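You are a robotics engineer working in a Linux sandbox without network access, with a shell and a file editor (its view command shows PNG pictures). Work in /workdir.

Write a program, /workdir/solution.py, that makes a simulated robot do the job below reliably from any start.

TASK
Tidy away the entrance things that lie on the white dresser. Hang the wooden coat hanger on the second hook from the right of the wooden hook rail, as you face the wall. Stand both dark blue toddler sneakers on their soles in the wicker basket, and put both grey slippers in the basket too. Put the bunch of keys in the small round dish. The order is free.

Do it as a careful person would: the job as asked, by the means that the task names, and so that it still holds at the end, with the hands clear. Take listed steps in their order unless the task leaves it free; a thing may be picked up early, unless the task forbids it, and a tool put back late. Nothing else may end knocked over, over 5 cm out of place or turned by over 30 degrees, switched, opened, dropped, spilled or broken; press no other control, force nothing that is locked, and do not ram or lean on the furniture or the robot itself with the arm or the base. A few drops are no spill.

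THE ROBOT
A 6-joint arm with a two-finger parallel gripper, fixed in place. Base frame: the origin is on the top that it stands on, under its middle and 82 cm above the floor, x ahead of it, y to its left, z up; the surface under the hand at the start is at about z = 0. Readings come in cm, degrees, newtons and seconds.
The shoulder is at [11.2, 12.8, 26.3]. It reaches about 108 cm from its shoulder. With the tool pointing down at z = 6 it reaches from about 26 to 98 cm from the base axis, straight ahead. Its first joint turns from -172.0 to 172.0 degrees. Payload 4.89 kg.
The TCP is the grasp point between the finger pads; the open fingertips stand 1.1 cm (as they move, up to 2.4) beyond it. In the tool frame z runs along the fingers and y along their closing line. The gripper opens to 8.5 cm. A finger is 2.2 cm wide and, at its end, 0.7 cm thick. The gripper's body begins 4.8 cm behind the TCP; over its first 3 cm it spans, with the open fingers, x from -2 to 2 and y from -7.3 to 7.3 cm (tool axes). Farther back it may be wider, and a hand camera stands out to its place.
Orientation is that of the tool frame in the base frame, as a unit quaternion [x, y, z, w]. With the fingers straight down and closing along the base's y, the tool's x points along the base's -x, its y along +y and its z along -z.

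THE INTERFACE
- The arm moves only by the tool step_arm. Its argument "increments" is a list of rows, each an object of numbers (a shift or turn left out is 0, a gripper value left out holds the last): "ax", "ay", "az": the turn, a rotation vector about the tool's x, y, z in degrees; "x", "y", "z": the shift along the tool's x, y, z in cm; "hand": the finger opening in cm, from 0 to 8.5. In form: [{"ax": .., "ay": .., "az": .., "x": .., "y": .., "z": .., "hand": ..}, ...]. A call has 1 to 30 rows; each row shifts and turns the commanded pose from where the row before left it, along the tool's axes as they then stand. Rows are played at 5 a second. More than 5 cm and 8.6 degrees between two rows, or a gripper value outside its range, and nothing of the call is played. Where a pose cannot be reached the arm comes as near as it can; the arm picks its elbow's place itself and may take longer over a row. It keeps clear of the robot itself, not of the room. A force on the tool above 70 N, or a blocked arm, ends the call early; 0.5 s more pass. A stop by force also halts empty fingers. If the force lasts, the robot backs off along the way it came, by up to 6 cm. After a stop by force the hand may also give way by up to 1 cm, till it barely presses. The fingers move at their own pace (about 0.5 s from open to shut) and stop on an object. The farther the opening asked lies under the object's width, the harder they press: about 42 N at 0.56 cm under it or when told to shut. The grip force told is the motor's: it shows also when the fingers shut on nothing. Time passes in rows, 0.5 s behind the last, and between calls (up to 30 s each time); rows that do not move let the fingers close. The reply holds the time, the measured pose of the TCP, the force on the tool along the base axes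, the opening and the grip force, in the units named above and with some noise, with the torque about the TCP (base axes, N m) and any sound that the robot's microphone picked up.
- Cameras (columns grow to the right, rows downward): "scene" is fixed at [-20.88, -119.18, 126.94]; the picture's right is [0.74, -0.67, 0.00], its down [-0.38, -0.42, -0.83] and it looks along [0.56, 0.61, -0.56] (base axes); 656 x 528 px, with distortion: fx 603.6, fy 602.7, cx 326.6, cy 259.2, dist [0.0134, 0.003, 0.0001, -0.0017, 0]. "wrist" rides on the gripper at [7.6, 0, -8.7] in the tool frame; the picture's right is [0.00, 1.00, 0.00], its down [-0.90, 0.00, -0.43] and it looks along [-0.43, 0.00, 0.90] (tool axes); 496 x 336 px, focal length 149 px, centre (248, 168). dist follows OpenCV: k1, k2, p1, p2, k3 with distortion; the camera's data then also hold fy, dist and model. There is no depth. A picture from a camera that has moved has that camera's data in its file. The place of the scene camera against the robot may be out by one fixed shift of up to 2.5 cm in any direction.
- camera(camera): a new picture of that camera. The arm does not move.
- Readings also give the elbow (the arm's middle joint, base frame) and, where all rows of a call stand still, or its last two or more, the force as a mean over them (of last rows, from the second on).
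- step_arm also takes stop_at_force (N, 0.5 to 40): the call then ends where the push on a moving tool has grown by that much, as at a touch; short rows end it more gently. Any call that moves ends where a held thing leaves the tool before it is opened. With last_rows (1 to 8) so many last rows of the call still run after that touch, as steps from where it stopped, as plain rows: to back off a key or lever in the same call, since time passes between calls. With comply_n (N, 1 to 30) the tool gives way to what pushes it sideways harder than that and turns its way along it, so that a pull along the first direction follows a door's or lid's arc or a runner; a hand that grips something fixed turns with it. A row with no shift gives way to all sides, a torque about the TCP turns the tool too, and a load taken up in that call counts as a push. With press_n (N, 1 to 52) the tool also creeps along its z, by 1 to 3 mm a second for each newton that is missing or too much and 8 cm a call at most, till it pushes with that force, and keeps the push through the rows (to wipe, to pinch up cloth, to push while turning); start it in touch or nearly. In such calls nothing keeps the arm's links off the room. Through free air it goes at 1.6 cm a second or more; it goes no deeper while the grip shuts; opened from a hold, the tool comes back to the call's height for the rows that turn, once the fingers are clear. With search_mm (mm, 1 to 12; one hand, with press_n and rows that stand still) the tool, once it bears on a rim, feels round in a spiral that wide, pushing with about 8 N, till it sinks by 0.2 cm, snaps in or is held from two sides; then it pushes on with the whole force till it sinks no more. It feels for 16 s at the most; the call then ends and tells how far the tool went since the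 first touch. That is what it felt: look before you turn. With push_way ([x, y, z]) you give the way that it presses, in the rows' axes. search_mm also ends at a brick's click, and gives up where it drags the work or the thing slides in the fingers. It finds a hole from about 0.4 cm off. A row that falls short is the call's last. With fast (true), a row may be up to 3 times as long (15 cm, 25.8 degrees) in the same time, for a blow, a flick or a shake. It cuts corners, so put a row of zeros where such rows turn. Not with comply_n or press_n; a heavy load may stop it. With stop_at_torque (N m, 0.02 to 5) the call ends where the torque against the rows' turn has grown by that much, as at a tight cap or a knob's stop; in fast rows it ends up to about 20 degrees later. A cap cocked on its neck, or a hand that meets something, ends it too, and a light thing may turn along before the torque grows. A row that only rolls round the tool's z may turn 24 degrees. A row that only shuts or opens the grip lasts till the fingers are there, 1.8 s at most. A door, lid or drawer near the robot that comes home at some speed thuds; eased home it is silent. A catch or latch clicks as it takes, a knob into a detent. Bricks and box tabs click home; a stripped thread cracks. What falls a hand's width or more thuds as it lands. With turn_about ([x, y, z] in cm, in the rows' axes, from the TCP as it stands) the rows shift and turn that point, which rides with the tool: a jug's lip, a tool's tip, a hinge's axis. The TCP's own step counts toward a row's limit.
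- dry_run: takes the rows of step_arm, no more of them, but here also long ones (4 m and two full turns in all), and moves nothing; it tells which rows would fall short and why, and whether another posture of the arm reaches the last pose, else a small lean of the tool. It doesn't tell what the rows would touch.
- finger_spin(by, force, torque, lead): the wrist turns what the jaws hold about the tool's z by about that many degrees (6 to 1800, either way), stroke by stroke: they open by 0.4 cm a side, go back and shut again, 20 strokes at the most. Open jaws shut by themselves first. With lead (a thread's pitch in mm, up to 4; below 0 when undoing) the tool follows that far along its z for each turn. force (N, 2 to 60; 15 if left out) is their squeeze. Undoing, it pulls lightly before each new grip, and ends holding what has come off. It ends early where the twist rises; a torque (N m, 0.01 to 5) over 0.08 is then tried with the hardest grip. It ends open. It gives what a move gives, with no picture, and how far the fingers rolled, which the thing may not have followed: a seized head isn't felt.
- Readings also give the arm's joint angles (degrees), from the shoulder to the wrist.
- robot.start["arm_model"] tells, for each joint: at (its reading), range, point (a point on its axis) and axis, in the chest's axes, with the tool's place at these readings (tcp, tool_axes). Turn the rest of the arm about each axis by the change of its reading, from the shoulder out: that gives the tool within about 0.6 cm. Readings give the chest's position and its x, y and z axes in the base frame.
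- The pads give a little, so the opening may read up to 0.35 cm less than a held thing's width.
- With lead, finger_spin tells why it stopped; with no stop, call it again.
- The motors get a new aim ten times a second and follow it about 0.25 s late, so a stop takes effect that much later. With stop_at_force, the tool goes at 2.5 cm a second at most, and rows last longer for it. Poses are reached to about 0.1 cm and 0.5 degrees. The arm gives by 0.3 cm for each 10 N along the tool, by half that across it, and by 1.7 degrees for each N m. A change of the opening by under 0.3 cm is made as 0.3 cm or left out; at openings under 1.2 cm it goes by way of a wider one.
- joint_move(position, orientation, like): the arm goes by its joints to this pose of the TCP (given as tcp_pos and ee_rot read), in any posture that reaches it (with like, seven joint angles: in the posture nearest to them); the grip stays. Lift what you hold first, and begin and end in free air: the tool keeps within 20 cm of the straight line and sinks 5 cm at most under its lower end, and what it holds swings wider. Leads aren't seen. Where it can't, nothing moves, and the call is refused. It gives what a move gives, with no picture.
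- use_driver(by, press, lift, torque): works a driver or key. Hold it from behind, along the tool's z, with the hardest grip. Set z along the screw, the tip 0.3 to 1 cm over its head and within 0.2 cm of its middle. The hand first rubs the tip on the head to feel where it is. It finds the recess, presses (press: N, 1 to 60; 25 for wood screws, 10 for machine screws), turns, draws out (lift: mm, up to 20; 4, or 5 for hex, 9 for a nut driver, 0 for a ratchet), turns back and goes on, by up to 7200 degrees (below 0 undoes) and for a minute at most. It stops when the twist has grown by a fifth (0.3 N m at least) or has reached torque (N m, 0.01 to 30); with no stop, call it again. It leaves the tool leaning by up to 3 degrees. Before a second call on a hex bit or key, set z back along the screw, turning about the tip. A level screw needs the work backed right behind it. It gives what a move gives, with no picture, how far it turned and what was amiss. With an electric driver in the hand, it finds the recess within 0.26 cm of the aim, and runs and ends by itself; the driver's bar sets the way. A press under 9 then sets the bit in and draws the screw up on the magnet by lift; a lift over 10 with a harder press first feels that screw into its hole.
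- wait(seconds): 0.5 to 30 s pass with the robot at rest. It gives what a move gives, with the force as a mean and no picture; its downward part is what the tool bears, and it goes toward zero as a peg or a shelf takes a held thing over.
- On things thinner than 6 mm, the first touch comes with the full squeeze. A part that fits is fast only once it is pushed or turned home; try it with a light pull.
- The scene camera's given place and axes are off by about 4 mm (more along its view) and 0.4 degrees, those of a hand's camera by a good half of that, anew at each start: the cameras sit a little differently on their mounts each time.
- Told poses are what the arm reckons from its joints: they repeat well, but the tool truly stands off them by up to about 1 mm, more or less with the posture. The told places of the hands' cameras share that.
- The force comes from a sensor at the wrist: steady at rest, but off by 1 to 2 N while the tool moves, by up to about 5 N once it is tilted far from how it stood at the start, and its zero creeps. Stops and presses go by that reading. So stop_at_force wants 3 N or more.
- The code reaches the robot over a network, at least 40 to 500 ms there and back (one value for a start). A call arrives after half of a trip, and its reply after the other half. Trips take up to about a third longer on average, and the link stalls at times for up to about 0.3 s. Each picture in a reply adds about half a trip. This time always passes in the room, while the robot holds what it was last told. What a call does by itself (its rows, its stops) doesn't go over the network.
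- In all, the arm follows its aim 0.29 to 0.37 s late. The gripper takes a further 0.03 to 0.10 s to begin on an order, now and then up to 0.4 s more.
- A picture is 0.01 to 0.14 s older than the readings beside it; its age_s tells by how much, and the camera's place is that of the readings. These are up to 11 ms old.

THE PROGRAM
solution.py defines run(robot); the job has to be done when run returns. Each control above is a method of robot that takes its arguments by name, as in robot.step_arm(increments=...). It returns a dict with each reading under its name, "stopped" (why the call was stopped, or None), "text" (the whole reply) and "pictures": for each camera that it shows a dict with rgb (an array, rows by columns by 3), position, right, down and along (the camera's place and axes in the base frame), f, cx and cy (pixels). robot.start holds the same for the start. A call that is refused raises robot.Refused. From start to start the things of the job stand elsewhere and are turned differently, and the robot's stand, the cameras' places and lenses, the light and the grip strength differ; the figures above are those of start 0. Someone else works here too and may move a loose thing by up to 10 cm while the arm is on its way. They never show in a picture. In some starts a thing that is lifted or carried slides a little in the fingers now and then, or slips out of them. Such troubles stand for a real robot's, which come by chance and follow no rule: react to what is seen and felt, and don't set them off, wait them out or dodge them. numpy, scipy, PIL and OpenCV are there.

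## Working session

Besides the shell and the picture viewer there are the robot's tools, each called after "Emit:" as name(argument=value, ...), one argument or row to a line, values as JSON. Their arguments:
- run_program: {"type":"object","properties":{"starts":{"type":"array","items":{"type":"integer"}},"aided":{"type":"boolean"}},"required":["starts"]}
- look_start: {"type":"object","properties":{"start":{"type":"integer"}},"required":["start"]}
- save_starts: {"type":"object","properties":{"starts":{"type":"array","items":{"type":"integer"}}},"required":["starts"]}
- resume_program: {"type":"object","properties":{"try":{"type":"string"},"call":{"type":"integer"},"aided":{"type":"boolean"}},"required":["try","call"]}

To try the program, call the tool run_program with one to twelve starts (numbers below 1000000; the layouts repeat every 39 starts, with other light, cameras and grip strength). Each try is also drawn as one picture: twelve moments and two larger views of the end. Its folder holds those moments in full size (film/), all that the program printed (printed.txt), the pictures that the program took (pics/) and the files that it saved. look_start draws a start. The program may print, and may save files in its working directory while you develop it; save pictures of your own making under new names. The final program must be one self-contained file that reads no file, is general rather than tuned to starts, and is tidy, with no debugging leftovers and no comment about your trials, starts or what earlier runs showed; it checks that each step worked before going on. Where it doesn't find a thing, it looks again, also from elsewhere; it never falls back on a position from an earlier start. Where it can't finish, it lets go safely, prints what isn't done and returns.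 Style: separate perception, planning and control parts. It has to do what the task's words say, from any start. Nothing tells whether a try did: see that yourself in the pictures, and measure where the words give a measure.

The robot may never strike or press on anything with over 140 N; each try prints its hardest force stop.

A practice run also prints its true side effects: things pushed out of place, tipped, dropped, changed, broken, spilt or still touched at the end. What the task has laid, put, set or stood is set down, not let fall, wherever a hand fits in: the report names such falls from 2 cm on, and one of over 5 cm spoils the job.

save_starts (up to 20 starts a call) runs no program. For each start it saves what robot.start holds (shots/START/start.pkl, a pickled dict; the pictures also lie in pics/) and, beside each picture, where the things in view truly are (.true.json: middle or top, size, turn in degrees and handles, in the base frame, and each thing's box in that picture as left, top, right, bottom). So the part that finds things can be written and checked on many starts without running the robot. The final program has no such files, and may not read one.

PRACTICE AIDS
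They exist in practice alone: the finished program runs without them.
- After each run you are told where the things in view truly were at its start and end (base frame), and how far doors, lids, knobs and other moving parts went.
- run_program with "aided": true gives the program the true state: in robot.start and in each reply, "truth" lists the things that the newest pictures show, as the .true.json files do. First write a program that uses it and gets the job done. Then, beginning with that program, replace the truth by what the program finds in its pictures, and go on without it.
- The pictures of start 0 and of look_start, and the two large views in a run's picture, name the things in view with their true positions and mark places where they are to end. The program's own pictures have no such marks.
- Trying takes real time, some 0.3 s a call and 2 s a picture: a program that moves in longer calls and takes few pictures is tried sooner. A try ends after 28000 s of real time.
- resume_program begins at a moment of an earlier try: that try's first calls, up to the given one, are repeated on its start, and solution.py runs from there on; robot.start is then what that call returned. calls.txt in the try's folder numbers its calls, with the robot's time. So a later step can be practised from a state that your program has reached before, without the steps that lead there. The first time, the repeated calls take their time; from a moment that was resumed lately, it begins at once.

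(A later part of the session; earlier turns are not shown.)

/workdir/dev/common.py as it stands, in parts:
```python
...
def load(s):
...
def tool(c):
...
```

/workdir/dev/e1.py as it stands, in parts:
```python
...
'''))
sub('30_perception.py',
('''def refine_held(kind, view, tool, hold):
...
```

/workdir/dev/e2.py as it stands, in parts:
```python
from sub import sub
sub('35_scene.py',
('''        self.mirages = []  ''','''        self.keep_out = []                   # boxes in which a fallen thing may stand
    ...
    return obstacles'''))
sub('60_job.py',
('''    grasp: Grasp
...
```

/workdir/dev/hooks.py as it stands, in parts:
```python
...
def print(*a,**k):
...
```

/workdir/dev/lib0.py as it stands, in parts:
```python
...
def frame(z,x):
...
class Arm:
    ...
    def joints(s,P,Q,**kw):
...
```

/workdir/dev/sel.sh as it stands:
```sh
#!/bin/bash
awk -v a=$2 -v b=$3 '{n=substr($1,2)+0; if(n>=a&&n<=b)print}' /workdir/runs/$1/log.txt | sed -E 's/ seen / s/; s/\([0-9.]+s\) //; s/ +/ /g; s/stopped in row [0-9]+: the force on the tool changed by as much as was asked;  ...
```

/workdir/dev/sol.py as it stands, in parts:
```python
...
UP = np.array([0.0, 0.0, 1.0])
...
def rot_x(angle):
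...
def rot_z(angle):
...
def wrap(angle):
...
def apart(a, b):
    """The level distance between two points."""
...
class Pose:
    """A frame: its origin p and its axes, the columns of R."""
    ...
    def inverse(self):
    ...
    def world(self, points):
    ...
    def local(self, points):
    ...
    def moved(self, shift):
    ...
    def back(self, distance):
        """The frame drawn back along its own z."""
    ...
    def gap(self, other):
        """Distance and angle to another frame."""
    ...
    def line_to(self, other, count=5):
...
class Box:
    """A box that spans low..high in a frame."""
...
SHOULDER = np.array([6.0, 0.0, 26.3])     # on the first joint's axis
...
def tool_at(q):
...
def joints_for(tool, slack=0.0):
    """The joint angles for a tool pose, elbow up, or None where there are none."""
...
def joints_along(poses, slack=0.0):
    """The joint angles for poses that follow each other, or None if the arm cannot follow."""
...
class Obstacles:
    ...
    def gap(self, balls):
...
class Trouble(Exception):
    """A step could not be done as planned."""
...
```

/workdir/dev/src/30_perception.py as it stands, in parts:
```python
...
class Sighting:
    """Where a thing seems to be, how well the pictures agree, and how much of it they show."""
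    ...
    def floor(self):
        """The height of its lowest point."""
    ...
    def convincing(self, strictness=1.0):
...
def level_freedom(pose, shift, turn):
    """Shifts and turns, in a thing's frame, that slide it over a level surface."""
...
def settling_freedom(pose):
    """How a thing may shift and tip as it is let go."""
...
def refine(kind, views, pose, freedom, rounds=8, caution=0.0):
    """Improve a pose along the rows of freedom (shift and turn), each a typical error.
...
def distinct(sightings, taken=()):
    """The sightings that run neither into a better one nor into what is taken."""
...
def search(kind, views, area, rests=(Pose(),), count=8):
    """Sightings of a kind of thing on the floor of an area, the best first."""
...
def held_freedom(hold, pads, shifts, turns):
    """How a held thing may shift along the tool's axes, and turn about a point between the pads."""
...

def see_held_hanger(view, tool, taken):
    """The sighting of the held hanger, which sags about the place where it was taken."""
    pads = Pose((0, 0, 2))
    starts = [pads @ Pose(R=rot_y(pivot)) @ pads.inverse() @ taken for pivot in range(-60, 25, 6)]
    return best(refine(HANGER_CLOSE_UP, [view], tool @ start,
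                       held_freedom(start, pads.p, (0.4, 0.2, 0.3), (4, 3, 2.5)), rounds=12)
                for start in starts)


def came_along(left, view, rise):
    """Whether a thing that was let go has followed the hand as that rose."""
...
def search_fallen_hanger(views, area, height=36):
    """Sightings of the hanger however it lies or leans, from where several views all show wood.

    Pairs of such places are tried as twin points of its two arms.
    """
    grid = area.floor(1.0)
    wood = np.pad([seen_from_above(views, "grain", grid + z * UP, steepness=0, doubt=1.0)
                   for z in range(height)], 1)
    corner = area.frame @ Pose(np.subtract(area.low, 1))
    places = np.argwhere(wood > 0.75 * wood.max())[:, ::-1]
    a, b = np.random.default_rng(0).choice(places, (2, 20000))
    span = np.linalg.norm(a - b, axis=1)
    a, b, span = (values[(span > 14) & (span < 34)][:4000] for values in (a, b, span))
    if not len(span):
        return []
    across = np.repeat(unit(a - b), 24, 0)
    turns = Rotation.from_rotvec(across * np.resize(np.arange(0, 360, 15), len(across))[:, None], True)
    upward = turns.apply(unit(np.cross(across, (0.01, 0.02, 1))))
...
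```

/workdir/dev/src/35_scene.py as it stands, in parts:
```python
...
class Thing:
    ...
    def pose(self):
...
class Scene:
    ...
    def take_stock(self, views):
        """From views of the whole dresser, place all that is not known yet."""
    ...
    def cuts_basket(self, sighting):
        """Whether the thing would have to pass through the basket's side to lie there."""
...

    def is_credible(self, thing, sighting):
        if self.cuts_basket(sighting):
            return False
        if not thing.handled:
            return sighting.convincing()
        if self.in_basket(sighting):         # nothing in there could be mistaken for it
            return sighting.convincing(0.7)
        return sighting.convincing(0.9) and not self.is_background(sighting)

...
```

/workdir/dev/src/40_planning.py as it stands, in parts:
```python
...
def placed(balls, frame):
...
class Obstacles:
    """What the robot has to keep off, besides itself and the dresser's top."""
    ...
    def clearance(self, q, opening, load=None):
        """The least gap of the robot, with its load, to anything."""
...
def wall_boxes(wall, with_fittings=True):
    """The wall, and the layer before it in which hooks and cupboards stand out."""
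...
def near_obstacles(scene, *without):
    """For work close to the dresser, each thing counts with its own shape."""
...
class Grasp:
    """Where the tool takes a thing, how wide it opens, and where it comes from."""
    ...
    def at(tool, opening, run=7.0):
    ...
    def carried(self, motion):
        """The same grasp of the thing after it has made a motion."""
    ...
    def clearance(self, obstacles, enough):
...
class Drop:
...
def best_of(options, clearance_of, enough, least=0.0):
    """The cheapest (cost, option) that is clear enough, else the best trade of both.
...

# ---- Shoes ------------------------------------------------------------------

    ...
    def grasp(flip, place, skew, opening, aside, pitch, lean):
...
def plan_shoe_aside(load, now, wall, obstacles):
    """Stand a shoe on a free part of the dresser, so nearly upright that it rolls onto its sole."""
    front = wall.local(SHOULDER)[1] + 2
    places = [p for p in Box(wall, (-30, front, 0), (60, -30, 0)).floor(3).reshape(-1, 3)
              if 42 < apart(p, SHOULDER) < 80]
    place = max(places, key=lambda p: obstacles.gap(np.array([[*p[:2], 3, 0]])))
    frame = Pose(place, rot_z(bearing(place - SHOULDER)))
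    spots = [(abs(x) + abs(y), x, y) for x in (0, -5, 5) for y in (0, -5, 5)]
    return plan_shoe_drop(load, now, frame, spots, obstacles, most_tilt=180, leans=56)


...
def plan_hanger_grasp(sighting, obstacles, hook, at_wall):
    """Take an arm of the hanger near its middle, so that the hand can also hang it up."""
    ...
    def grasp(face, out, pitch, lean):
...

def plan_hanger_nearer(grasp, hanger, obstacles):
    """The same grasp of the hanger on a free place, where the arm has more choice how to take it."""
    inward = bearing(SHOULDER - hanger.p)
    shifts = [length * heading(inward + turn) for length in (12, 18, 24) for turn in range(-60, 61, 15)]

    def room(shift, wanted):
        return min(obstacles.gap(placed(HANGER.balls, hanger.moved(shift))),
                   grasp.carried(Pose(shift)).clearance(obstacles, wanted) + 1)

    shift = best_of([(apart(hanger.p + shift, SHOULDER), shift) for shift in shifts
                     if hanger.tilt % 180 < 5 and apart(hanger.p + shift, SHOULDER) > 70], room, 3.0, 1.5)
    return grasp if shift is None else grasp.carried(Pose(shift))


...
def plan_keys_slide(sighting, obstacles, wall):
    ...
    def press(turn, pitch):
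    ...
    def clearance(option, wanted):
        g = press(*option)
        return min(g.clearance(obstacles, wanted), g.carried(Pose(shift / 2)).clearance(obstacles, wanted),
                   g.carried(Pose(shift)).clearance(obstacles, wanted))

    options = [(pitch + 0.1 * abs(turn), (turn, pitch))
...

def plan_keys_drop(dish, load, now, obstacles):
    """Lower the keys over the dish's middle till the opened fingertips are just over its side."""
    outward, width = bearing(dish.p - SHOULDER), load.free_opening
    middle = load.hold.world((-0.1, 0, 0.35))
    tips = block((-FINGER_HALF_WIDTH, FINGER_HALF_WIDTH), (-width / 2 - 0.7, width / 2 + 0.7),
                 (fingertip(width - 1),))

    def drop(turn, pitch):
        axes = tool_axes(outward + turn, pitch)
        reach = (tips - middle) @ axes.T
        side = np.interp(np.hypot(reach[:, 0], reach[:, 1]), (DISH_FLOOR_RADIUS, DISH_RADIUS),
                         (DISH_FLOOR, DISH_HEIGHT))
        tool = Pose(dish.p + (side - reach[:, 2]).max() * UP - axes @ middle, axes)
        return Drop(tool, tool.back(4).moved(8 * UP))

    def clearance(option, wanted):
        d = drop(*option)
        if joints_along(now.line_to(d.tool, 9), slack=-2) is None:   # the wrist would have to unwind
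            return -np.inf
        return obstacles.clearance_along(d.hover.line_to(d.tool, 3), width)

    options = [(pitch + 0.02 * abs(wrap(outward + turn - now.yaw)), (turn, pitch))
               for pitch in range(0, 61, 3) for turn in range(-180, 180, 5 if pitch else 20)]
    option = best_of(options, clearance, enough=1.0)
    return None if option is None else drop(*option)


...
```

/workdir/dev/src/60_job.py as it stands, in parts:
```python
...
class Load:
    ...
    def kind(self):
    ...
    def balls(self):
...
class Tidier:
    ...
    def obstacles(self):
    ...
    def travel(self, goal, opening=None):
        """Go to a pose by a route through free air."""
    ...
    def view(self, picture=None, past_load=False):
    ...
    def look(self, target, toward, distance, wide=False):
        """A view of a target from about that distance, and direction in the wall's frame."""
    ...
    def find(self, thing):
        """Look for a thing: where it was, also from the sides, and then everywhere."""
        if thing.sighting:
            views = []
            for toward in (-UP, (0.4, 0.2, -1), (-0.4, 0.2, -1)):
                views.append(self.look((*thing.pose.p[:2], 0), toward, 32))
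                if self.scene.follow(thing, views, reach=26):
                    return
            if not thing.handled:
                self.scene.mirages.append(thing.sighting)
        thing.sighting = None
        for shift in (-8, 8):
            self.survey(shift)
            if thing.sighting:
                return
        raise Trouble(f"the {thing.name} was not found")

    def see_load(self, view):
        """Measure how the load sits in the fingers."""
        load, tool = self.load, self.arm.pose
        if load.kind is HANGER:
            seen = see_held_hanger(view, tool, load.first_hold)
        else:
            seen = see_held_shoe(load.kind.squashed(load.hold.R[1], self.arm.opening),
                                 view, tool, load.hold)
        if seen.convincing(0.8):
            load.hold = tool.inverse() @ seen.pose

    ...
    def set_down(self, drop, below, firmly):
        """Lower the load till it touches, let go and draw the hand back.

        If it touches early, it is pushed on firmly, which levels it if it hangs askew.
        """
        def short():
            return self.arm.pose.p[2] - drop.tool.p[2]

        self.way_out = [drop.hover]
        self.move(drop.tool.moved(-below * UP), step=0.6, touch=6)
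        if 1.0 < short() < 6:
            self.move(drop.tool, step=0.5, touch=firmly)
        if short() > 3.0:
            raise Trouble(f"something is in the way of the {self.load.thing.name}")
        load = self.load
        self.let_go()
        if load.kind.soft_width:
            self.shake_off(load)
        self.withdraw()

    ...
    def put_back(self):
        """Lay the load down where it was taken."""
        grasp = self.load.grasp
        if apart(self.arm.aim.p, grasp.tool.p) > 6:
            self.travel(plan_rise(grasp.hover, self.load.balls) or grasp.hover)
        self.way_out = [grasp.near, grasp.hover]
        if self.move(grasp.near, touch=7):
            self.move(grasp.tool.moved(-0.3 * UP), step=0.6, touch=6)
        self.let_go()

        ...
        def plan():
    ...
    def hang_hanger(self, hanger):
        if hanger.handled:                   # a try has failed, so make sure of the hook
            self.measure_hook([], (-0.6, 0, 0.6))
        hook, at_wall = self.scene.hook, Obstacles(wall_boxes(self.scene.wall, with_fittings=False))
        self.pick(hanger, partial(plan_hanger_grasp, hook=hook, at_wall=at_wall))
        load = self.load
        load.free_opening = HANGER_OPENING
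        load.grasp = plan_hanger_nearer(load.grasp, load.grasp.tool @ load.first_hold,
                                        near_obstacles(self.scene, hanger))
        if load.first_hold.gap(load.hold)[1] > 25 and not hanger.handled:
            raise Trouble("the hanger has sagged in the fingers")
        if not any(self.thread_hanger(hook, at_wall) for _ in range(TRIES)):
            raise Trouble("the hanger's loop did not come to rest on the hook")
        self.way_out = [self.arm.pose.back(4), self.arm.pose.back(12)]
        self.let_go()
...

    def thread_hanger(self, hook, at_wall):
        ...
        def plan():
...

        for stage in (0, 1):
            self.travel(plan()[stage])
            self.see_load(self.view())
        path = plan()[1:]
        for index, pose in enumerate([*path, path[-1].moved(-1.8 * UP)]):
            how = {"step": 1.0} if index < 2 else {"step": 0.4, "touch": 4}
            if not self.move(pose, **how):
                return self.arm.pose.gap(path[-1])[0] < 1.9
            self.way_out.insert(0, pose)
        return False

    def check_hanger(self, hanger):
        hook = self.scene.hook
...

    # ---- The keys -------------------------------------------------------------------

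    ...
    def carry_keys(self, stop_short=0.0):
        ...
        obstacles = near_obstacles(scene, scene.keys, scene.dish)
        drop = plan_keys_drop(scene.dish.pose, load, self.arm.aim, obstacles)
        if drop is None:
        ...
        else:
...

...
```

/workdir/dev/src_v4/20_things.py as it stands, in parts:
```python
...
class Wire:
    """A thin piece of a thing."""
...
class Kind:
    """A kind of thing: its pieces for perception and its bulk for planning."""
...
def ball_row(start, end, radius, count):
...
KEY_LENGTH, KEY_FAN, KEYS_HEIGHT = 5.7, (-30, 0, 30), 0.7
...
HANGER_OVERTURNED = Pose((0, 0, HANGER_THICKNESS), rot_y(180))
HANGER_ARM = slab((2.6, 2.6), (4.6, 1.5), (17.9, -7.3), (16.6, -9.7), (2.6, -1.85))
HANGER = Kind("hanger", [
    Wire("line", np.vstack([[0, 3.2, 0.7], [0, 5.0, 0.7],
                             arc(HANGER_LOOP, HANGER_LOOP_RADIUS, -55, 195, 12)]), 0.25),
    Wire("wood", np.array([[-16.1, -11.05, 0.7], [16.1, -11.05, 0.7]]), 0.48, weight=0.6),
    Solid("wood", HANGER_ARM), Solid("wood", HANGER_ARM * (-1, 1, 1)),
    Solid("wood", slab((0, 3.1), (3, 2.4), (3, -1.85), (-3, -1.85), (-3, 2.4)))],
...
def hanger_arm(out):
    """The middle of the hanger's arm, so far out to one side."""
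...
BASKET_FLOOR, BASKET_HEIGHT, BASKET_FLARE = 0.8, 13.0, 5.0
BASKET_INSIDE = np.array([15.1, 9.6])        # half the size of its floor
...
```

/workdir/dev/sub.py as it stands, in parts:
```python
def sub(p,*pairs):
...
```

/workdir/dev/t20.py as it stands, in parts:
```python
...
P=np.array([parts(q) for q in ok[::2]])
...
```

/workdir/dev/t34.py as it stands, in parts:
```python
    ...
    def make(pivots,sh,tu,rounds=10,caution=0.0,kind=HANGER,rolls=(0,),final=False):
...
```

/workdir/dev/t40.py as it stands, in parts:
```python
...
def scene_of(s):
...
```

```bash
cd /workdir/dev; python3 - <<'E'
from sub import sub
sub('30_perception.py',("""                       held_freedom(start, pads.p, (0.4, 0.2, 0.3), (4, 3, 2.5)), rounds=12)
""","""                       held_freedom(start, pads.p, (0.4, 0.2, 0.3), (4, 3, 2.5)), 12, caution=0.006)
"""))
sub('60_job.py',("""        for stage in (0, 1):
            self.travel(plan()[stage])
            self.see_load(self.view())
        path = plan()[1:]
""","""        path = plan()
        for stage in (0, 1, 1, 1):           # till two looks agree on how it sits in the fingers
            self.travel(path[stage])
            self.see_load(self.view())
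            path = plan()
            if np.less(path[1].gap(self.arm.pose), (2.5, 10)).all():
                break
        path = path[1:]
"""),
("""        if short() > 3.0:""","""        if short() > 4.2:"""))
E
./build.sh debug; python3 t44.py;  ./sel.sh 026_start72 130 400 'PRINT|STOP|heard|plan_keys|refine keys|refine dish' 'confirm' 200 | sed 's/straight<move<//; s/stopped in row [0-9]*: the held thing left the tool; the commanded pose is now the measured on./LEFT/' | cut -c1-125 | head -40;
```

```text
pos med 0.40 p90 0.72; yaw med 1.9; tilt med 1.1 p90 4.3 turn sd [4.6 7.3 2.2] [-2.8  1.2 -1.9]
44 026_start67 127 [ 1.56 -2.35 29.12  0.46  8.84 14.52  0.73]
43 026_start67 124 [ 0.96  0.29 -5.55  0.51 -8.3  -1.68 -5.58]
47 026_start67 168 [ 0.92  0.45 -4.38  0.47 -9.31 -1.33 -5.88]
45 026_start67 131 [  0.93   4.4    4.22   0.51 -10.11  -7.31  -7.34]
42 026_start67 122 [ 0.86 -0.12 -4.43  0.51 -9.71 -0.21 -5.36]
69 026_start73 114 [ 0.35  0.83  6.91  0.53 -3.85  5.72 -1.65]
76 026_start75 105 [ 0.45  0.98  6.19  0.59 -2.84  5.46 -1.73]
[139] STOP touch thread_hanger<hang_hanger [83.1 -4.7 54.5] [-1.3 -0.2 -1.1] [ -29 28 0 89 199 34 -130]
[148] refine dish 0.61 s1.0 at [ 57.4 -52.5 0. ] yaw -52 tilt 0 | err [ 0. -0.2 -0. ] 0 ttilt None bs<follow<find<put_keys_in
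[148] plan_keys_pinch None plan_keys_grasp<reach_for<pick_keys<put_keys_in_dish
[148] plan_keys_slide [ 85. -56.3 3.2] q [-44 81 23 118 88 172] tilt 15 open 0.0 slide [-6.50617246 4.65507465 0. ] plan_keys
[151] refine keys 0.64 s0.9 at [ 84.1 -55.8 0. ] yaw -170 tilt 0 | err [0.3 0.4 0. ] -0 ttilt 0 bs<follow<reach_for<pick_keys
[156] STOP touch slide_keys<pick_keys [ 84.4 -56.2 3.3] [-0.2 -0.9 0.8] [-44 80 0 24 118 89 175]
[161] refine keys 0.64 s0.9 at [ 78.3 -51.7 0. ] yaw -171 tilt 0 | err [0.3 0.4 0. ] -1 ttilt 0 bs<follow<slide_keys<pick_key
[161] plan_keys_pinch [ 78.3 -51.7 1.1] q [ -44 74 35 109 90 -144] tilt 0 open 8.5 plan_keys_grasp<reach_for<pick_keys<put_ke
[164] refine keys 0.70 s1.0 at [ 78.4 -52. 0. ] yaw -168 tilt 0 | err [0.4 0.1 0. ] 2 ttilt 0 bs<follow<reach_for<pick_keys
[169] STOP touch straight<pinch_flat<pick_keys<put_keys_in_dish [ 78.3 -51.9 1.1] [ 0. -0.2 1. ] [ -44 74 0 35 109 90 -147]
[175] plan_keys_drop [ 57.3 -52.5 3.7] q [ -56 50 81 131 90 -151] tilt 0 carry_keys<put_keys_in_dish
[176] STOP LEFT through<carry_keys<put_keys_in_dish
[176] PRINT Trouble: the keys slipped out of the fingers.
[179] refine dish 0.73 s1.0 at [ 57.8 -52.4 0. ] yaw -53 tilt 0 | err [ 0.4 -0.1 -0. ] 0 ttilt None bs<follow<check_keys<insp
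[181] refine dish 0.69 s1.0 at [ 57.8 -52.4 0. ] yaw -54 tilt 0 | err [ 0.4 -0.1 -0. ] 0 ttilt None bs<follow<check_keys<insp
[183] refine keys 0.28 s1.0 at [ 71. -53. -0.] yaw -171 tilt 0 | err [-0.5 -0.7 0. ] 2 ttilt 0 bs<follow<find<check_keys
[185] refine dish 0.61 s1.0 at [ 57.9 -52.4 0. ] yaw -6 tilt 0 | err [ 0.5 -0.1 -0. ] 0 ttilt None bs<follow<find<put_keys_in
[185] plan_keys_pinch [ 71.9 -52.3 1.1] q [ -48 65 53 119 90 -144] tilt 0 open 8.5 plan_keys_grasp<reach_for<pick_keys<put_ke
[187] refine keys 0.72 s1.0 at [ 71.8 -52.2 0. ] yaw -172 tilt 0 | err [0.3 0.1 0. ] 1 ttilt 0 bs<follow<reach_for<pick_keys
[192] STOP touch straight<pinch_flat<pick_keys<put_keys_in_dish [ 71.9 -52.2 1.2] [-0.6 -0.6 1.2] [ -48 65 0 53 118 90 -147]
[198] plan_keys_drop [ 57.8 -52.4 3.6] q [ -56 50 80 131 90 -151] tilt 0 carry_keys<put_keys_in_dish
[199] STOP LEFT through<carry_keys<put_keys_in_dish
[199] PRINT Trouble: the keys slipped out of the fingers.
[202] refine dish 0.72 s1.0 at [ 57.9 -52.4 0. ] yaw -11 tilt 0 | err [ 0.5 -0.1 -0. ] 0 ttilt None bs<follow<check_keys<insp
[204] refine dish 0.70 s1.0 at [ 57.8 -52.3 0. ] yaw -12 tilt 0 | err [ 0.4 -0. 0. ] 0 ttilt None bs<follow<check_keys<inspec
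[206] refine keys 0.50 s1.0 at [ 67.8 -51.2 -0. ] yaw -177 tilt 0 | err [0.7 0.3 0. ] 8 ttilt 0 bs<follow<find<check_keys
[208] refine dish 0.62 s1.0 at [ 57.9 -52.4 0. ] yaw -17 tilt 0 | err [ 0.5 -0.1 -0. ] 0 ttilt None bs<follow<find<put_keys_i
[208] plan_keys_pinch None plan_keys_grasp<reach_for<pick_keys<put_keys_in_dish
[208] plan_keys_slide [ 68.8 -52.6 3.1] q [-50 59 66 129 89 170] tilt 5 open 0.0 slide [1.68774022 3.62650423 0. ] plan_keys_
[211] refine keys 0.67 s1.0 at [ 67.4 -51.2 0. ] yaw 175 tilt 0 | err [0.3 0.3 0. ] -0 ttilt 0 bs<follow<reach_for<pick_keys
[216] STOP touch slide_keys<pick_keys [ 68.6 -52.1 3.2] [ 0. -0.1 0.3] [-50 58 0 67 130 89 169]
[221] refine keys 0.69 s1.0 at [ 69.1 -47.5 0. ] yaw 175 tilt 0 | err [0.2 0.4 0. ] 0 ttilt 0 bs<follow<slide_keys<pick_keys
[221] plan_keys_pinch [ 69.2 -47.5 1.1] q [ -47 59 68 126 90 -132] tilt 0 open 8.5 plan_keys_grasp<reach_for<pick_keys<put_ke
[224] refine keys 0.71 s1.0 at [ 69.3 -47.9 0. ] yaw 176 tilt 0 | err [ 0.4 -0. 0. ] 1 ttilt 0 bs<follow<reach_for<pick_keys
[229] STOP touch straight<pinch_flat<pick_keys<put_keys_in_dish [ 69.4 -47.9 1.1] [-0.5 0. 0.7] [ -47 59 0 66 125 90 -133]
[236] plan_keys_drop [ 57.8 -52.4 3.6] q [ -56 50 80 131 90 -150] tilt 0 carry_keys<put_keys_in_dish
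[238] refine dish 0.69 s0.9 at [ 57.6 -52.3 0. ] yaw -15 tilt 0 | err [ 0.2 -0. -0. ] 0 ttilt None bs<follow<put_keys_in_dish
[238] plan_keys_drop [ 57.6 -52.4 3.6] q [ -56 50 81 131 90 -151] tilt 0 carry_keys<put_keys_in_dish
[239] STOP LEFT through<carry_keys<put_keys_in_dish
[239] PRINT Trouble: the keys slipped out of the fingers.
```

```bash
cd /workdir/dev; F='s/straight<move<//; s/stopped in row [0-9]*: the held thing left the tool; the commanded pose is now the measured on./LEFT/'; ./sel.sh 026_start72 240 300 'PRINT|STOP|heard|plan_keys|refine keys' 'confirm' 220 | sed "$F" | cut -c1-150 | head -20; echo; ./sel.sh 026_start74 10 200 'PRINT|search sneaker|find_clutter' 'confirm' 200 | sed "$F" | cut -c1-170 | head -14;  ./sel.sh 026_start66 20 60 'PRINT|STOP|slipper|plan_shoe_g' '^$' 200 | sed "$F" | cut -c1-150 | grep -B6 -A0 'did not get' 
```

```text
[246] refine keys 0.19 s1.0 at [ 60.2 -52.1 0. ] yaw -176 tilt 0 | err [-4.4 -3.1 -0.8] 28 ttilt 24 bs<follow<find<check_keys
[252] refine keys 0.52 s1.0 at [ 64.9 -49.1 0. ] yaw 160 tilt 0 | err [ 0.3 -0.1 -0.9] 4 ttilt 24 bs<follow<find<check_keys
[254] plan_keys_pinch None plan_keys_grasp<reach_for<pick_keys<put_keys_in_dish
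[254] plan_keys_slide [ 66. -50.3 3.1] q [-50 54 75 134 89 170] tilt 5 open 0.0 slide [0.68455299 3.9409881 0. ] plan_keys_grasp<reach_for<pick_keys<p
[257] refine keys 0.47 s1.0 at [ 64.8 -48.4 0. ] yaw 158 tilt 0 | err [ 0.2 0.6 -0.9] 2 ttilt 24 bs<follow<reach_for<pick_keys
[259] PRINT Trouble: a straight move leads out of reach.
[268] refine keys 0.52 s1.0 at [ 64.9 -48.8 0. ] yaw 161 tilt 0 | err [ 0.3 0.2 -0.9] 5 ttilt 24 bs<follow<find<check_keys
[270] plan_keys_pinch None plan_keys_grasp<reach_for<pick_keys<put_keys_in_dish
[270] plan_keys_slide [ 66. -49.9 3.1] q [-50 54 75 134 89 170] tilt 5 open 0.0 slide [-5.79103459 8.15254061 0. ] plan_keys_grasp<reach_for<pick_keys
[272] refine keys 0.49 s1.0 at [ 64.8 -48.5 0. ] yaw 158 tilt 0 | err [ 0.2 0.5 -0.8] 2 ttilt 24 bs<follow<reach_for<pick_keys
[276] refine keys 0.49 s1.0 at [ 64.8 -48.4 0. ] yaw 155 tilt 0 | err [ 0.2 0.6 -0.9] -1 ttilt 24 bs<follow<reach_for<pick_keys
[276] plan_keys_pinch None plan_keys_grasp<reach_for<pick_keys<put_keys_in_dish
[276] plan_keys_slide [ 65.8 -49.6 3.1] q [-50 54 76 135 89 170] tilt 5 open 0.0 slide [-1.40060405 3.74677305 0. ] plan_keys_grasp<reach_for<pick_key
[278] refine keys 0.49 s1.0 at [ 64.8 -48.5 0. ] yaw 158 tilt 0 | err [ 0.2 0.5 -0.9] 2 ttilt 24 bs<follow<reach_for<pick_keys
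[283] STOP touch slide_keys<pick_keys [ 65.6 -49.8 4.1] [ 0.6 -1. 1. ] [-50 53 0 76 134 90 175]
[287] refine keys 0.58 s0.7 at [ 63.9 -46.2 0. ] yaw 152 tilt 0 | err [ 0.3 0.4 -0.5] -1 ttilt 10 bs<follow<slide_keys<pick_keys
[287] plan_keys_pinch [ 63.9 -46.2 1.1] q [ -49 53 79 133 90 -111] tilt 0 open 8.5 plan_keys_grasp<reach_for<pick_keys<put_keys_in_dish
[290] refine keys 0.60 s1.0 at [ 63.9 -46.7 0. ] yaw 154 tilt 0 | err [ 0.3 -0.1 -0.5] 1 ttilt 10 bs<follow<reach_for<pick_keys
[295] STOP touch straight<pinch_flat<pick_keys<put_keys_in_dish [ 64.1 -46.5 1.1] [-0.1 -0.3 0.4] [ -49 53 0 79 132 90 -112]

[20] search sneaker 0.51 s1.0 at [ 45. -33.5 0. ] yaw -136 tilt 0 | err [-0.4 0.4 -0. ] -1 ttilt 0; 0.43@59,-20; 0.34@51,32 bs<take_stock<survey<tidy
[20] search sneaker 0.51 s1.0 at [ 45. -33.5 0. ] yaw -136 tilt 0 | err [-0.4 0.4 -0. ] -1 ttilt 0; 0.43@59,-20; 0.34@51,32 bs<take_stock<survey<tidy
[20] find_clutter 109 take_stock<survey<tidy
[62] search sneaker 0.60 s1.0 at [ 45.6 -34.3 0. ] yaw -135 tilt 0 | err [ 0.2 -0.4 -0. ] 0 ttilt 0; 0.39@56,-18 bs<follow<reach_for<pick
[78] search sneaker 0.50 s1.0 at [71.1 -9.4 0. ] yaw -133 tilt 0 | err [-0.4 0.3 -0.8] -1 ttilt 0 bs<follow<check_shoe<inspect
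[78] search sneaker 0.48 s1.0 at [71.1 -9.6 0.8] yaw -131 tilt 0 | err [-0.4 0.1 -0. ] 1 ttilt 0 bs<follow<check_shoe<inspect
[80] search sneaker 0.52 s1.0 at [71.1 -9.4 0. ] yaw -134 tilt 0 | err [-0.4 0.3 -0.8] -2 ttilt 0 bs<follow<check_shoe<inspect
[80] search sneaker 0.46 s1.0 at [70.9 -9.6 0.8] yaw -129 tilt 0 | err [-0.6 0.1 -0. ] 3 ttilt 0 bs<follow<check_shoe<inspect
[92] search sneaker 0.44 s1.0 at [ 59.2 -19.8 0. ] yaw 139 tilt 0 | err [-0.2 0.6 -0. ] 2 ttilt 0; 0.40@72,-9 bs<take_stock<survey<find
[92] find_clutter 118 take_stock<survey<find<check_shoe
[104] search sneaker 0.43 s1.0 at [ 59.1 -19.7 0. ] yaw 139 tilt 0 | err [-0.3 0.7 -0. ] 2 ttilt 0; 0.35@71,-9 bs<take_stock<survey<find
[104] find_clutter 88 take_stock<survey<find<check_shoe
[104] PRINT Trouble: the sneaker was not found.
[165] search sneaker 0.50 s1.0 at [71.2 -9.4 0. ] yaw -135 tilt 0 | err [-0.3 0.3 -0.8] -3 ttilt 0 bs<follow<check_shoe<inspect
[20] search slipper 0.65 s1.0 at [88.2 23.2 0. ] yaw 136 tilt 0 | err [ 0. 0.1 -0. ] -0 ttilt 0; 0.63@74,20; 0.46@10,12; 0.39@10,-4 bs<take_stock<surv
[20] plan_shoe_grasp [89.3 22.2 3.6] q [ 6 67 46 113 90 50] tilt 0 open 7.2 reach_for<pick<stow_shoe
[22] refine slipper 0.61 s1.0 at [88.3 23. 0. ] yaw 134 tilt 0 | err [ 0.1 -0.1 -0. ] -2 ttilt 0 bs<follow<reach_for<pick
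[22] search slipper 0.62 s1.0 at [74.4 19.9 0. ] yaw 89 tilt 0 | err [-0.1 -0.2 -0.1] -0 ttilt 0; 0.61@88,23 bs<follow<reach_for<pick
[24] refine slipper 0.59 s1.0 at [88.2 22.9 0. ] yaw 137 tilt 0 | err [-0. -0.2 -0. ] 1 ttilt 0 confirm<reach_for<pick<stow_shoe
[25] STOP touch pick<stow_shoe [89.2 21.9 5.2] [-0.1 -0.1 0.2] [ 6 65 0 47 112 90 50]
[25] PRINT Trouble: the fingers did not get round the slipper.
```

```bash
cd /workdir/dev; F='s/straight<move<//; s/stopped in row [0-9]*: the held thing left the tool; the commanded pose is now the measured on./LEFT/'; ./sel.sh 026_start66 26 36 'refine slipper|plan_shoe_g' '^$' 130 | head -4; ./sel.sh 026_start74 165 225 'search sneaker|refine sneaker' 'bs<follow<check' 130 | head -9
python3 - <<'E'
from sub import sub
sub('35_scene.py',("""    def is_credible(self, thing, sighting):
        if self.cuts_basket(sighting):
            return False
        if not thing.handled:
            return sighting.convincing()
""","""    def is_credible(self, thing, sighting):
        if self.cuts_basket(sighting):
            return False
        if not thing.handled:                # a first sighting is always checked from closer by
            return sighting.convincing(1.0 if thing.sighting else 0.85)
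"""))
sub('30_perception.py',('''def see_held_hanger(view, tool, taken):''','''def see_held_hanger(view, tool, hold, taken):'''),
("""                for start in starts)


def came""","""                for start in [hold, *starts])


def came"""))
sub('60_job.py',("see_held_hanger(view, tool, load.first_hold)","see_held_hanger(view, tool, load.hold, load.first_hold)"))
E
./build.sh debug
```

```text
[32] refine slipper 0.12 s1.0 at [89.8 24.1 0. ] yaw 128 tilt 0 | err [-3.7 -1.6 -0. ] -0 ttilt 0 bs<follow<find<check_shoe
[32] plan_shoe_grasp [94.4 24.3 3.6] q [ 10 76 29 111 101 63] tilt 12 open 7.2 reach_for<pick<stow_shoe
[34] refine slipper 0.62 s1.0 at [93.5 25.5 0. ] yaw 125 tilt 0 | err [ 0. -0.2 -0. ] -3 ttilt 0 bs<follow<reach_for<pick
[36] refine slipper 0.61 s1.0 at [93.4 25.5 0. ] yaw 128 tilt 0 | err [-0.1 -0.2 -0. ] 0 ttilt 0 confirm<reach_for<pick<stow_shoe
[165] refine sneaker 0.54 s1.0 at [71.2 -9.2 0.5] yaw -133 tilt 11 | err [-0.6 -0.1 -0.4] -1 ttilt 0 follow<check_shoe<inspect<tid
[177] search sneaker 0.44 s1.0 at [ 59.1 -19.7 0. ] yaw 139 tilt 0 | err [-0.3 0.7 -0. ] 2 ttilt 0; 0.40@71,-9; 0.35@46,37 bs<take
[189] search sneaker 0.44 s1.0 at [ 59.1 -19.6 0. ] yaw 139 tilt 0 | err [-0.3 0.8 -0. ] 2 ttilt 0; 0.38@72,-9 bs<take_stock<surve
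[192] refine sneaker 0.56 s1.0 at [71.5 -9.2 0.5] yaw -133 tilt 13 | err [-0.4 -0.2 -0.4] -1 ttilt 0 follow<check_shoe<inspect
[204] search sneaker 0.44 s1.0 at [ 59.2 -19.7 0. ] yaw 140 tilt 0 | err [-0.2 0.7 -0. ] 3 ttilt 0; 0.40@71,-9; 0.35@46,37 bs<take
[216] search sneaker 0.45 s1.0 at [ 59.2 -19.6 0. ] yaw 139 tilt 0 | err [-0.2 0.8 0. ] 2 ttilt 0; 0.43@72,-9 bs<take_stock<survey
[218] refine sneaker 0.59 s1.0 at [ 58.9 -20.5 0. ] yaw 138 tilt 0 | err [-0.5 -0.1 0. ] 1 ttilt 0 bs<follow<reach_for<pick
[218] search sneaker 0.59 s1.0 at [ 58.9 -20.5 0. ] yaw 138 tilt 0 | err [-0.5 -0.1 -0. ] 1 ttilt 0 bs<follow<reach_for<pick
[220] refine sneaker 0.61 s1.0 at [ 58.9 -20.4 0. ] yaw 138 tilt 0 | err [-0.5 -0. -0. ] 1 ttilt 0 confirm<reach_for<pick<stow_sho
```

```bash
cd /workdir/dev; awk 'length>100{print FILENAME":"FNR": "$0}' src/*.py; python3 -m pyflakes sol.py 2>&1 | head -3; python3 - <<'E'
import ast,re
s=open('/workdir/dev/sol.py').read(); t=ast.parse(s)
names=set()
for n in ast.walk(t):
    if isinstance(n,(ast.FunctionDef,ast.ClassDef)): names.add(n.name)
    if isinstance(n,ast.Name) and isinstance(n.ctx,ast.Store): names.add(n.id)
    if isinstance(n,ast.Attribute) and isinstance(n.ctx,ast.Store): names.add(n.attr)
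    if isinstance(n,ast.alias): names.add(n.asname or n.name)
    if isinstance(n,ast.arg): names.add(n.arg)
print([n for n in names if len(re.findall(r'\b%s\b'%n,s))<2])
print([c for c in re.findall(r'^    "(\w+)": lambda',s,re.M) if s.count('"%s"'%c)<2])
E
```

```text
src/20_things.py:85:     on_side = [Pose((0, 0, half_width), rot_x(96 * way) @ rot_z(5 * way)) @ Pose((0, 0, -height / 2))
src/20_things.py:103:                [[1.0, 0, 2.7, 2.7], [3.2, 1.3, 1.9, 1.9], [3.2, -1.3, 1.9, 1.9], [5.6, 0, 1.8, 1.8]]]),
src/30_perception.py:211:         nearness = min(1.0, 30 / np.linalg.norm(pose.world(kind.balls[:, :3]) - view.frame.p, axis=1).min())
src/30_perception.py:220:                 inward = probes.inner[:, None] if probes.thin else np.minimum(reach, probes.inner[:, None])
src/30_perception.py:390:     return distinct([refine(kind, views, s.pose, level_freedom(s.pose, 0.6 * kind.cell, 4), rounds=5)
src/30_perception.py:463:     turns = Rotation.from_rotvec(across * np.resize(np.arange(0, 360, 15), len(across))[:, None], True)
src/30_perception.py:468:     shape = np.vstack([hanger_arm(np.linspace(-17, 17, 18)), np.linspace(*HANGER.pieces[1].points, 9)])
src/35_scene.py:51:         return Box(self.basket.pose, (*-BASKET_INSIDE, BASKET_FLOOR), (*BASKET_INSIDE, BASKET_FLOOR))
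src/35_scene.py:116:                     found += filter(self.in_basket, search(kind, views, self.basket_floor, kind.rests))
src/35_scene.py:127:             settled = refine(found.kind, views, found.pose, settling_freedom(found.pose), caution=0.02)
src/40_planning.py:204:         return replace(self, tool=motion @ self.tool, hover=motion @ self.hover, near=motion @ self.near)
src/40_planning.py:238:     option = best_of(options, lambda o, wanted: make(*o).clearance(obstacles, wanted), enough, least)
src/40_planning.py:397:     """The same grasp of the hanger on a free place, where the arm has more choice how to take it."""
src/40_planning.py:399:     shifts = [length * heading(inward + turn) for length in (12, 18, 24) for turn in range(-60, 61, 15)]
src/40_planning.py:406:                      if hanger.tilt % 180 < 5 and apart(hanger.p + shift, SHOULDER) > 70], room, 3.0, 1.5)
src/40_planning.py:439:         way = min(obstacles.gap(sighting.balls + (*share * shift, 0)) for share in np.linspace(0.2, 1, 9))
src/40_planning.py:452:         return Grasp.at(Pose(keys.world((-0.6, 0.4, KEYS_HEIGHT)) - axes @ edge, axes), 0.0, run=4.0)
src/40_planning.py:456:         return min(g.clearance(obstacles, wanted), g.carried(Pose(shift / 2)).clearance(obstacles, wanted),
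src/40_planning.py:486:         if joints_along(now.line_to(d.tool, 9), slack=-2) is None:   # the wrist would have to unwind
src/60_job.py:152:         self.scene.take_stock([self.look(self.scene.wall.world((x + shift, y, 0)), -UP, 42, wide=True)
python3.13: No module named pyflakes
['__post_init__', '__matmul__']
[]
```

```bash
cd /workdir/dev; python3 - <<'E'
from sub import sub
import re
s=open('src/40_planning.py').read()
a=s.index('def plan_hanger_nearer'); b=s.index('# ---- The keys')
s=s[:a]+'''def plan_hanger_aside(grasp, hold, wall, obstacles):
    """The same grasp with the hanger flat on a free place, well within reach, if there is one."""
    face = grasp.tool @ (hold if hold.R[2, 2] < 0 else hold @ HANGER_OVERTURNED)
    options = [(abs(apart(place, SHOULDER) - 75) + 0.3 * abs(turn),
                Pose(place, wall.R @ rot_z(turn)))
               for place in spare_places(wall, 12) for turn in (0, 25, -25)]

    def room(place, wanted):
        gap = obstacles.gap(placed(HANGER.balls, place))
        if gap < wanted:
            return gap
        return min(gap, grasp.carried(place @ face.inverse()).clearance(obstacles, 0) + 1.5)

    place = best_of(options, room, enough=3.0, least=1.5)
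    return grasp if place is None else grasp.carried(place @ face.inverse())


'''+s[b:]
open('src/40_planning.py','w').write(s)
sub('40_planning.py',
("""    front = wall.local(SHOULDER)[1] + 2
    places = [p for p in Box(wall, (-30, front, 0), (60, -30, 0)).floor(3).reshape(-1, 3)
              if 42 < apart(p, SHOULDER) < 80]
    place = max(places, key=lambda p: obstacles.gap(np.array([[*p[:2], 3, 0]])))
""","""    place = max(spare_places(wall, 2), key=lambda p: obstacles.gap(np.array([[*p[:2], 3, 0]])))
"""),
("""# ---- Shoes ---""",'''def spare_places(wall, margin):
    """Places on the dresser in easy reach, by a margin farther from its edge than the robot."""
    area = Box(wall, (-30, wall.local(SHOULDER)[1] + margin, 0), (60, -24, 0))
    return [place for place in area.floor(3).reshape(-1, 3) if 42 < apart(place, SHOULDER) < 82]


# ---- Shoes ---'''),
("""        return replace(self, tool=motion @ self.tool, hover=motion @ self.hover, near=motion @ self.near)
""","""        return replace(self, tool=motion @ self.tool, hover=motion @ self.hover,
                       near=motion @ self.near)
"""),
("""    option = best_of(options, lambda o, wanted: make(*o).clearance(obstacles, wanted), enough, least)
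""","""    option = best_of(options, lambda o, gap: make(*o).clearance(obstacles, gap), enough, least)
"""),
("""        way = min(obstacles.gap(sighting.balls + (*share * shift, 0)) for share in np.linspace(0.2, 1, 9))
""","""        way = min(obstacles.gap(placed(sighting.balls, Pose(share * shift)))
                  for share in np.linspace(0.2, 1, 9))
"""),
("""        return Grasp.at(Pose(keys.world((-0.6, 0.4, KEYS_HEIGHT)) - axes @ edge, axes), 0.0, run=4.0)
""","""        heads = keys.world((-0.6, 0.4, KEYS_HEIGHT))
        return Grasp.at(Pose(heads - axes @ edge, axes), 0.0, run=4.0)
"""),
("""        g = press(*option)
        return min(g.clearance(obstacles, wanted), g.carried(Pose(shift / 2)).clearance(obstacles, wanted),
                   g.carried(Pose(shift)).clearance(obstacles, wanted))
""","""        return min(press(*option).carried(Pose(share * shift)).clearance(obstacles, wanted)
                   for share in (0, 0.5, 1))
"""),
("def plan_keys_drop(dish, load, now, obstacles):","def plan_keys_drop(dish, load, joints, obstacles):"),
("""        if joints_along(now.line_to(d.tool, 9), slack=-2) is None:   # the wrist would have to unwind
            return -np.inf
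""","""        q = joints_for(d.tool, slack=-2)
        if q is None or abs(q[5] - joints[5]) > 165:             # the wrist would have to unwind
            return -np.inf
"""),
("""    options = [(pitch + 0.02 * abs(wrap(outward + turn - now.yaw)), (turn, pitch))
""","""    yaw = tool_at(joints).yaw
    options = [(pitch + 0.02 * abs(wrap(outward + turn - yaw)), (turn, pitch))
"""))
sub('60_job.py',("""        load.grasp = plan_hanger_nearer(load.grasp, load.grasp.tool @ load.first_hold,
                                        near_obstacles(self.scene, hanger))
""","""        load.grasp = plan_hanger_aside(load.grasp, load.first_hold, self.scene.wall,
                                       near_obstacles(self.scene, hanger))
"""),
("plan_keys_drop(scene.dish.pose, load, self.arm.aim, obstacles)","plan_keys_drop(scene.dish.pose, load, self.arm.joints, obstacles)"),
("""        self.scene.take_stock([self.look(self.scene.wall.world((x + shift, y, 0)), -UP, 42, wide=True)
                               for x, y in spots])
""","""        targets = self.scene.wall.world([(x + shift, y, 0) for x, y in spots])
        self.scene.take_stock([self.look(target, -UP, 42, wide=True) for target in targets])
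"""),
('''raise Trouble(f"the {thing.name} was not found")''','''raise Trouble(f"no sign of the {thing.name}")'''),
('''        """Lay the load down where it was taken."""''','''        """Lay the load down where it was taken, or on the place chosen for that."""'''))
sub('20_things.py',("""    on_side = [Pose((0, 0, half_width), rot_x(96 * way) @ rot_z(5 * way)) @ Pose((0, 0, -height / 2))
               for way in (1, -1)]
""","""    on_side = [Pose(half_width * UP, rot_x(96 * way) @ rot_z(5 * way)) @ Pose(-height / 2 * UP)
               for way in (1, -1)]
"""),
("""               [[1.0, 0, 2.7, 2.7], [3.2, 1.3, 1.9, 1.9], [3.2, -1.3, 1.9, 1.9], [5.6, 0, 1.8, 1.8]]]),
""","""               ball_row((3.2, -1.3, 1.9), (3.2, 1.3, 1.9), 1.9, 2),
               [[1.0, 0, 2.7, 2.7], [5.6, 0, 1.8, 1.8]]]),
"""))
sub('30_perception.py',("""        nearness = min(1.0, 30 / np.linalg.norm(pose.world(kind.balls[:, :3]) - view.frame.p, axis=1).min())
""","""        nearness = min(1.0, 30 / cdist(pose.world(kind.balls[:, :3]), [view.frame.p]).min())
"""),
("""                inward = probes.inner[:, None] if probes.thin else np.minimum(reach, probes.inner[:, None])
""","""                inward = np.minimum(probes.inner[:, None], np.inf if probes.thin else reach)
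"""),
("""    return distinct([refine(kind, views, s.pose, level_freedom(s.pose, 0.6 * kind.cell, 4), rounds=5)
""","""    return distinct([refine(kind, views, s.pose, level_freedom(s.pose, 0.6 * kind.cell, 4), 5)
"""),
("""    turns = Rotation.from_rotvec(across * np.resize(np.arange(0, 360, 15), len(across))[:, None], True)
""","""    angles = np.resize(np.arange(0, 360, 15), len(across))
    turns = Rotation.from_rotvec(across * angles[:, None], degrees=True)
"""),
("""    shape = np.vstack([hanger_arm(np.linspace(-17, 17, 18)), np.linspace(*HANGER.pieces[1].points, 9)])
""","""    shape = np.vstack([hanger_arm(np.linspace(-17, 17, 18)), np.linspace(*HANGER_BAR, 9)])
"""),
("np.argwhere(wood > 0.75 * wood.max())","np.argwhere(wood >= 0.75 * wood.max())"))
sub('20_things.py',("""    Wire("wood", np.array([[-16.1, -11.05, 0.7], [16.1, -11.05, 0.7]]), 0.48, weight=0.6),
""","""    Wire("wood", HANGER_BAR, 0.48, weight=0.6),
"""),
("""HANGER = Kind("hanger", [""","""HANGER_BAR = np.array([[-16.1, -11.05, 0.7], [16.1, -11.05, 0.7]])
HANGER = Kind("hanger", ["""))
sub('35_scene.py',("""        return Box(self.basket.pose, (*-BASKET_INSIDE, BASKET_FLOOR), (*BASKET_INSIDE, BASKET_FLOOR))
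""","""        floor = self.basket.pose.moved(BASKET_FLOOR * UP)
        return Box(floor, (*-BASKET_INSIDE, 0), (*BASKET_INSIDE, 0))
"""),
("""                    found += filter(self.in_basket, search(kind, views, self.basket_floor, kind.rests))
""","""                    inside = search(kind, views, self.basket_floor, kind.rests)
                    found += filter(self.in_basket, inside)
"""),
("""            settled = refine(found.kind, views, found.pose, settling_freedom(found.pose), caution=0.02)
""","""            freedom = settling_freedom(found.pose)
            settled = refine(found.kind, views, found.pose, freedom, caution=0.02)
"""))
E
./build.sh debug; awk 'length>100{print FILENAME":"FNR": "$0}' src/*.py; cat > t45.py <<'E'
from t40 import *
for s in (0,2,7,21,17,34,30):
    sc=scene_of(s); at_wall=Obstacles(wall_boxes(sc.wall,with_fittings=False)); ob=near_obstacles(sc,sc.hanger)
    g=plan_hanger_grasp(sc.hanger.sighting,ob,sc.hook,at_wall); hold=g.tool.inverse()@sc.hanger.pose; t=time.time()
    a=plan_hanger_aside(g,hold,sc.wall,ob); t=time.time()-t; P=a.tool@hold; w=sc.wall.inverse()@P
    g2=plan_hanger_grasp(Sighting(HANGER,P,1,1),ob,sc.hook,at_wall)
    print(s,w.p.round(1),round(w.yaw),'%.1fs'%t,'regrip',None if g2 is None else (P.local(g2.tool.back(-2).p)[0].round(1),round(180-g2.tool.tilt)))
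E
python3 t45.py
```

```text
0 [ 24.  -48.7   0. ] 0 0.0s regrip (np.float64(6.5), 0)
2 [-15.  -52.9   0. ] 0 0.0s regrip (np.float64(-6.5), 0)
7 [ 24.  -46.9   0. ] 0 0.0s regrip (np.float64(6.5), 0)
21 [ 33.  -48.7   0. ] 0 0.0s regrip (np.float64(6.5), 0)
17 [ 30.  -49.9   0. ] 0 0.0s regrip (np.float64(6.5), 0)
34 [ 39.  -25.7   0. ] 25 0.0s regrip (np.float64(6.5), 0)
30 [ 30.  -52.9   0. ] 0 0.0s regrip (np.float64(6.5), 0)
```

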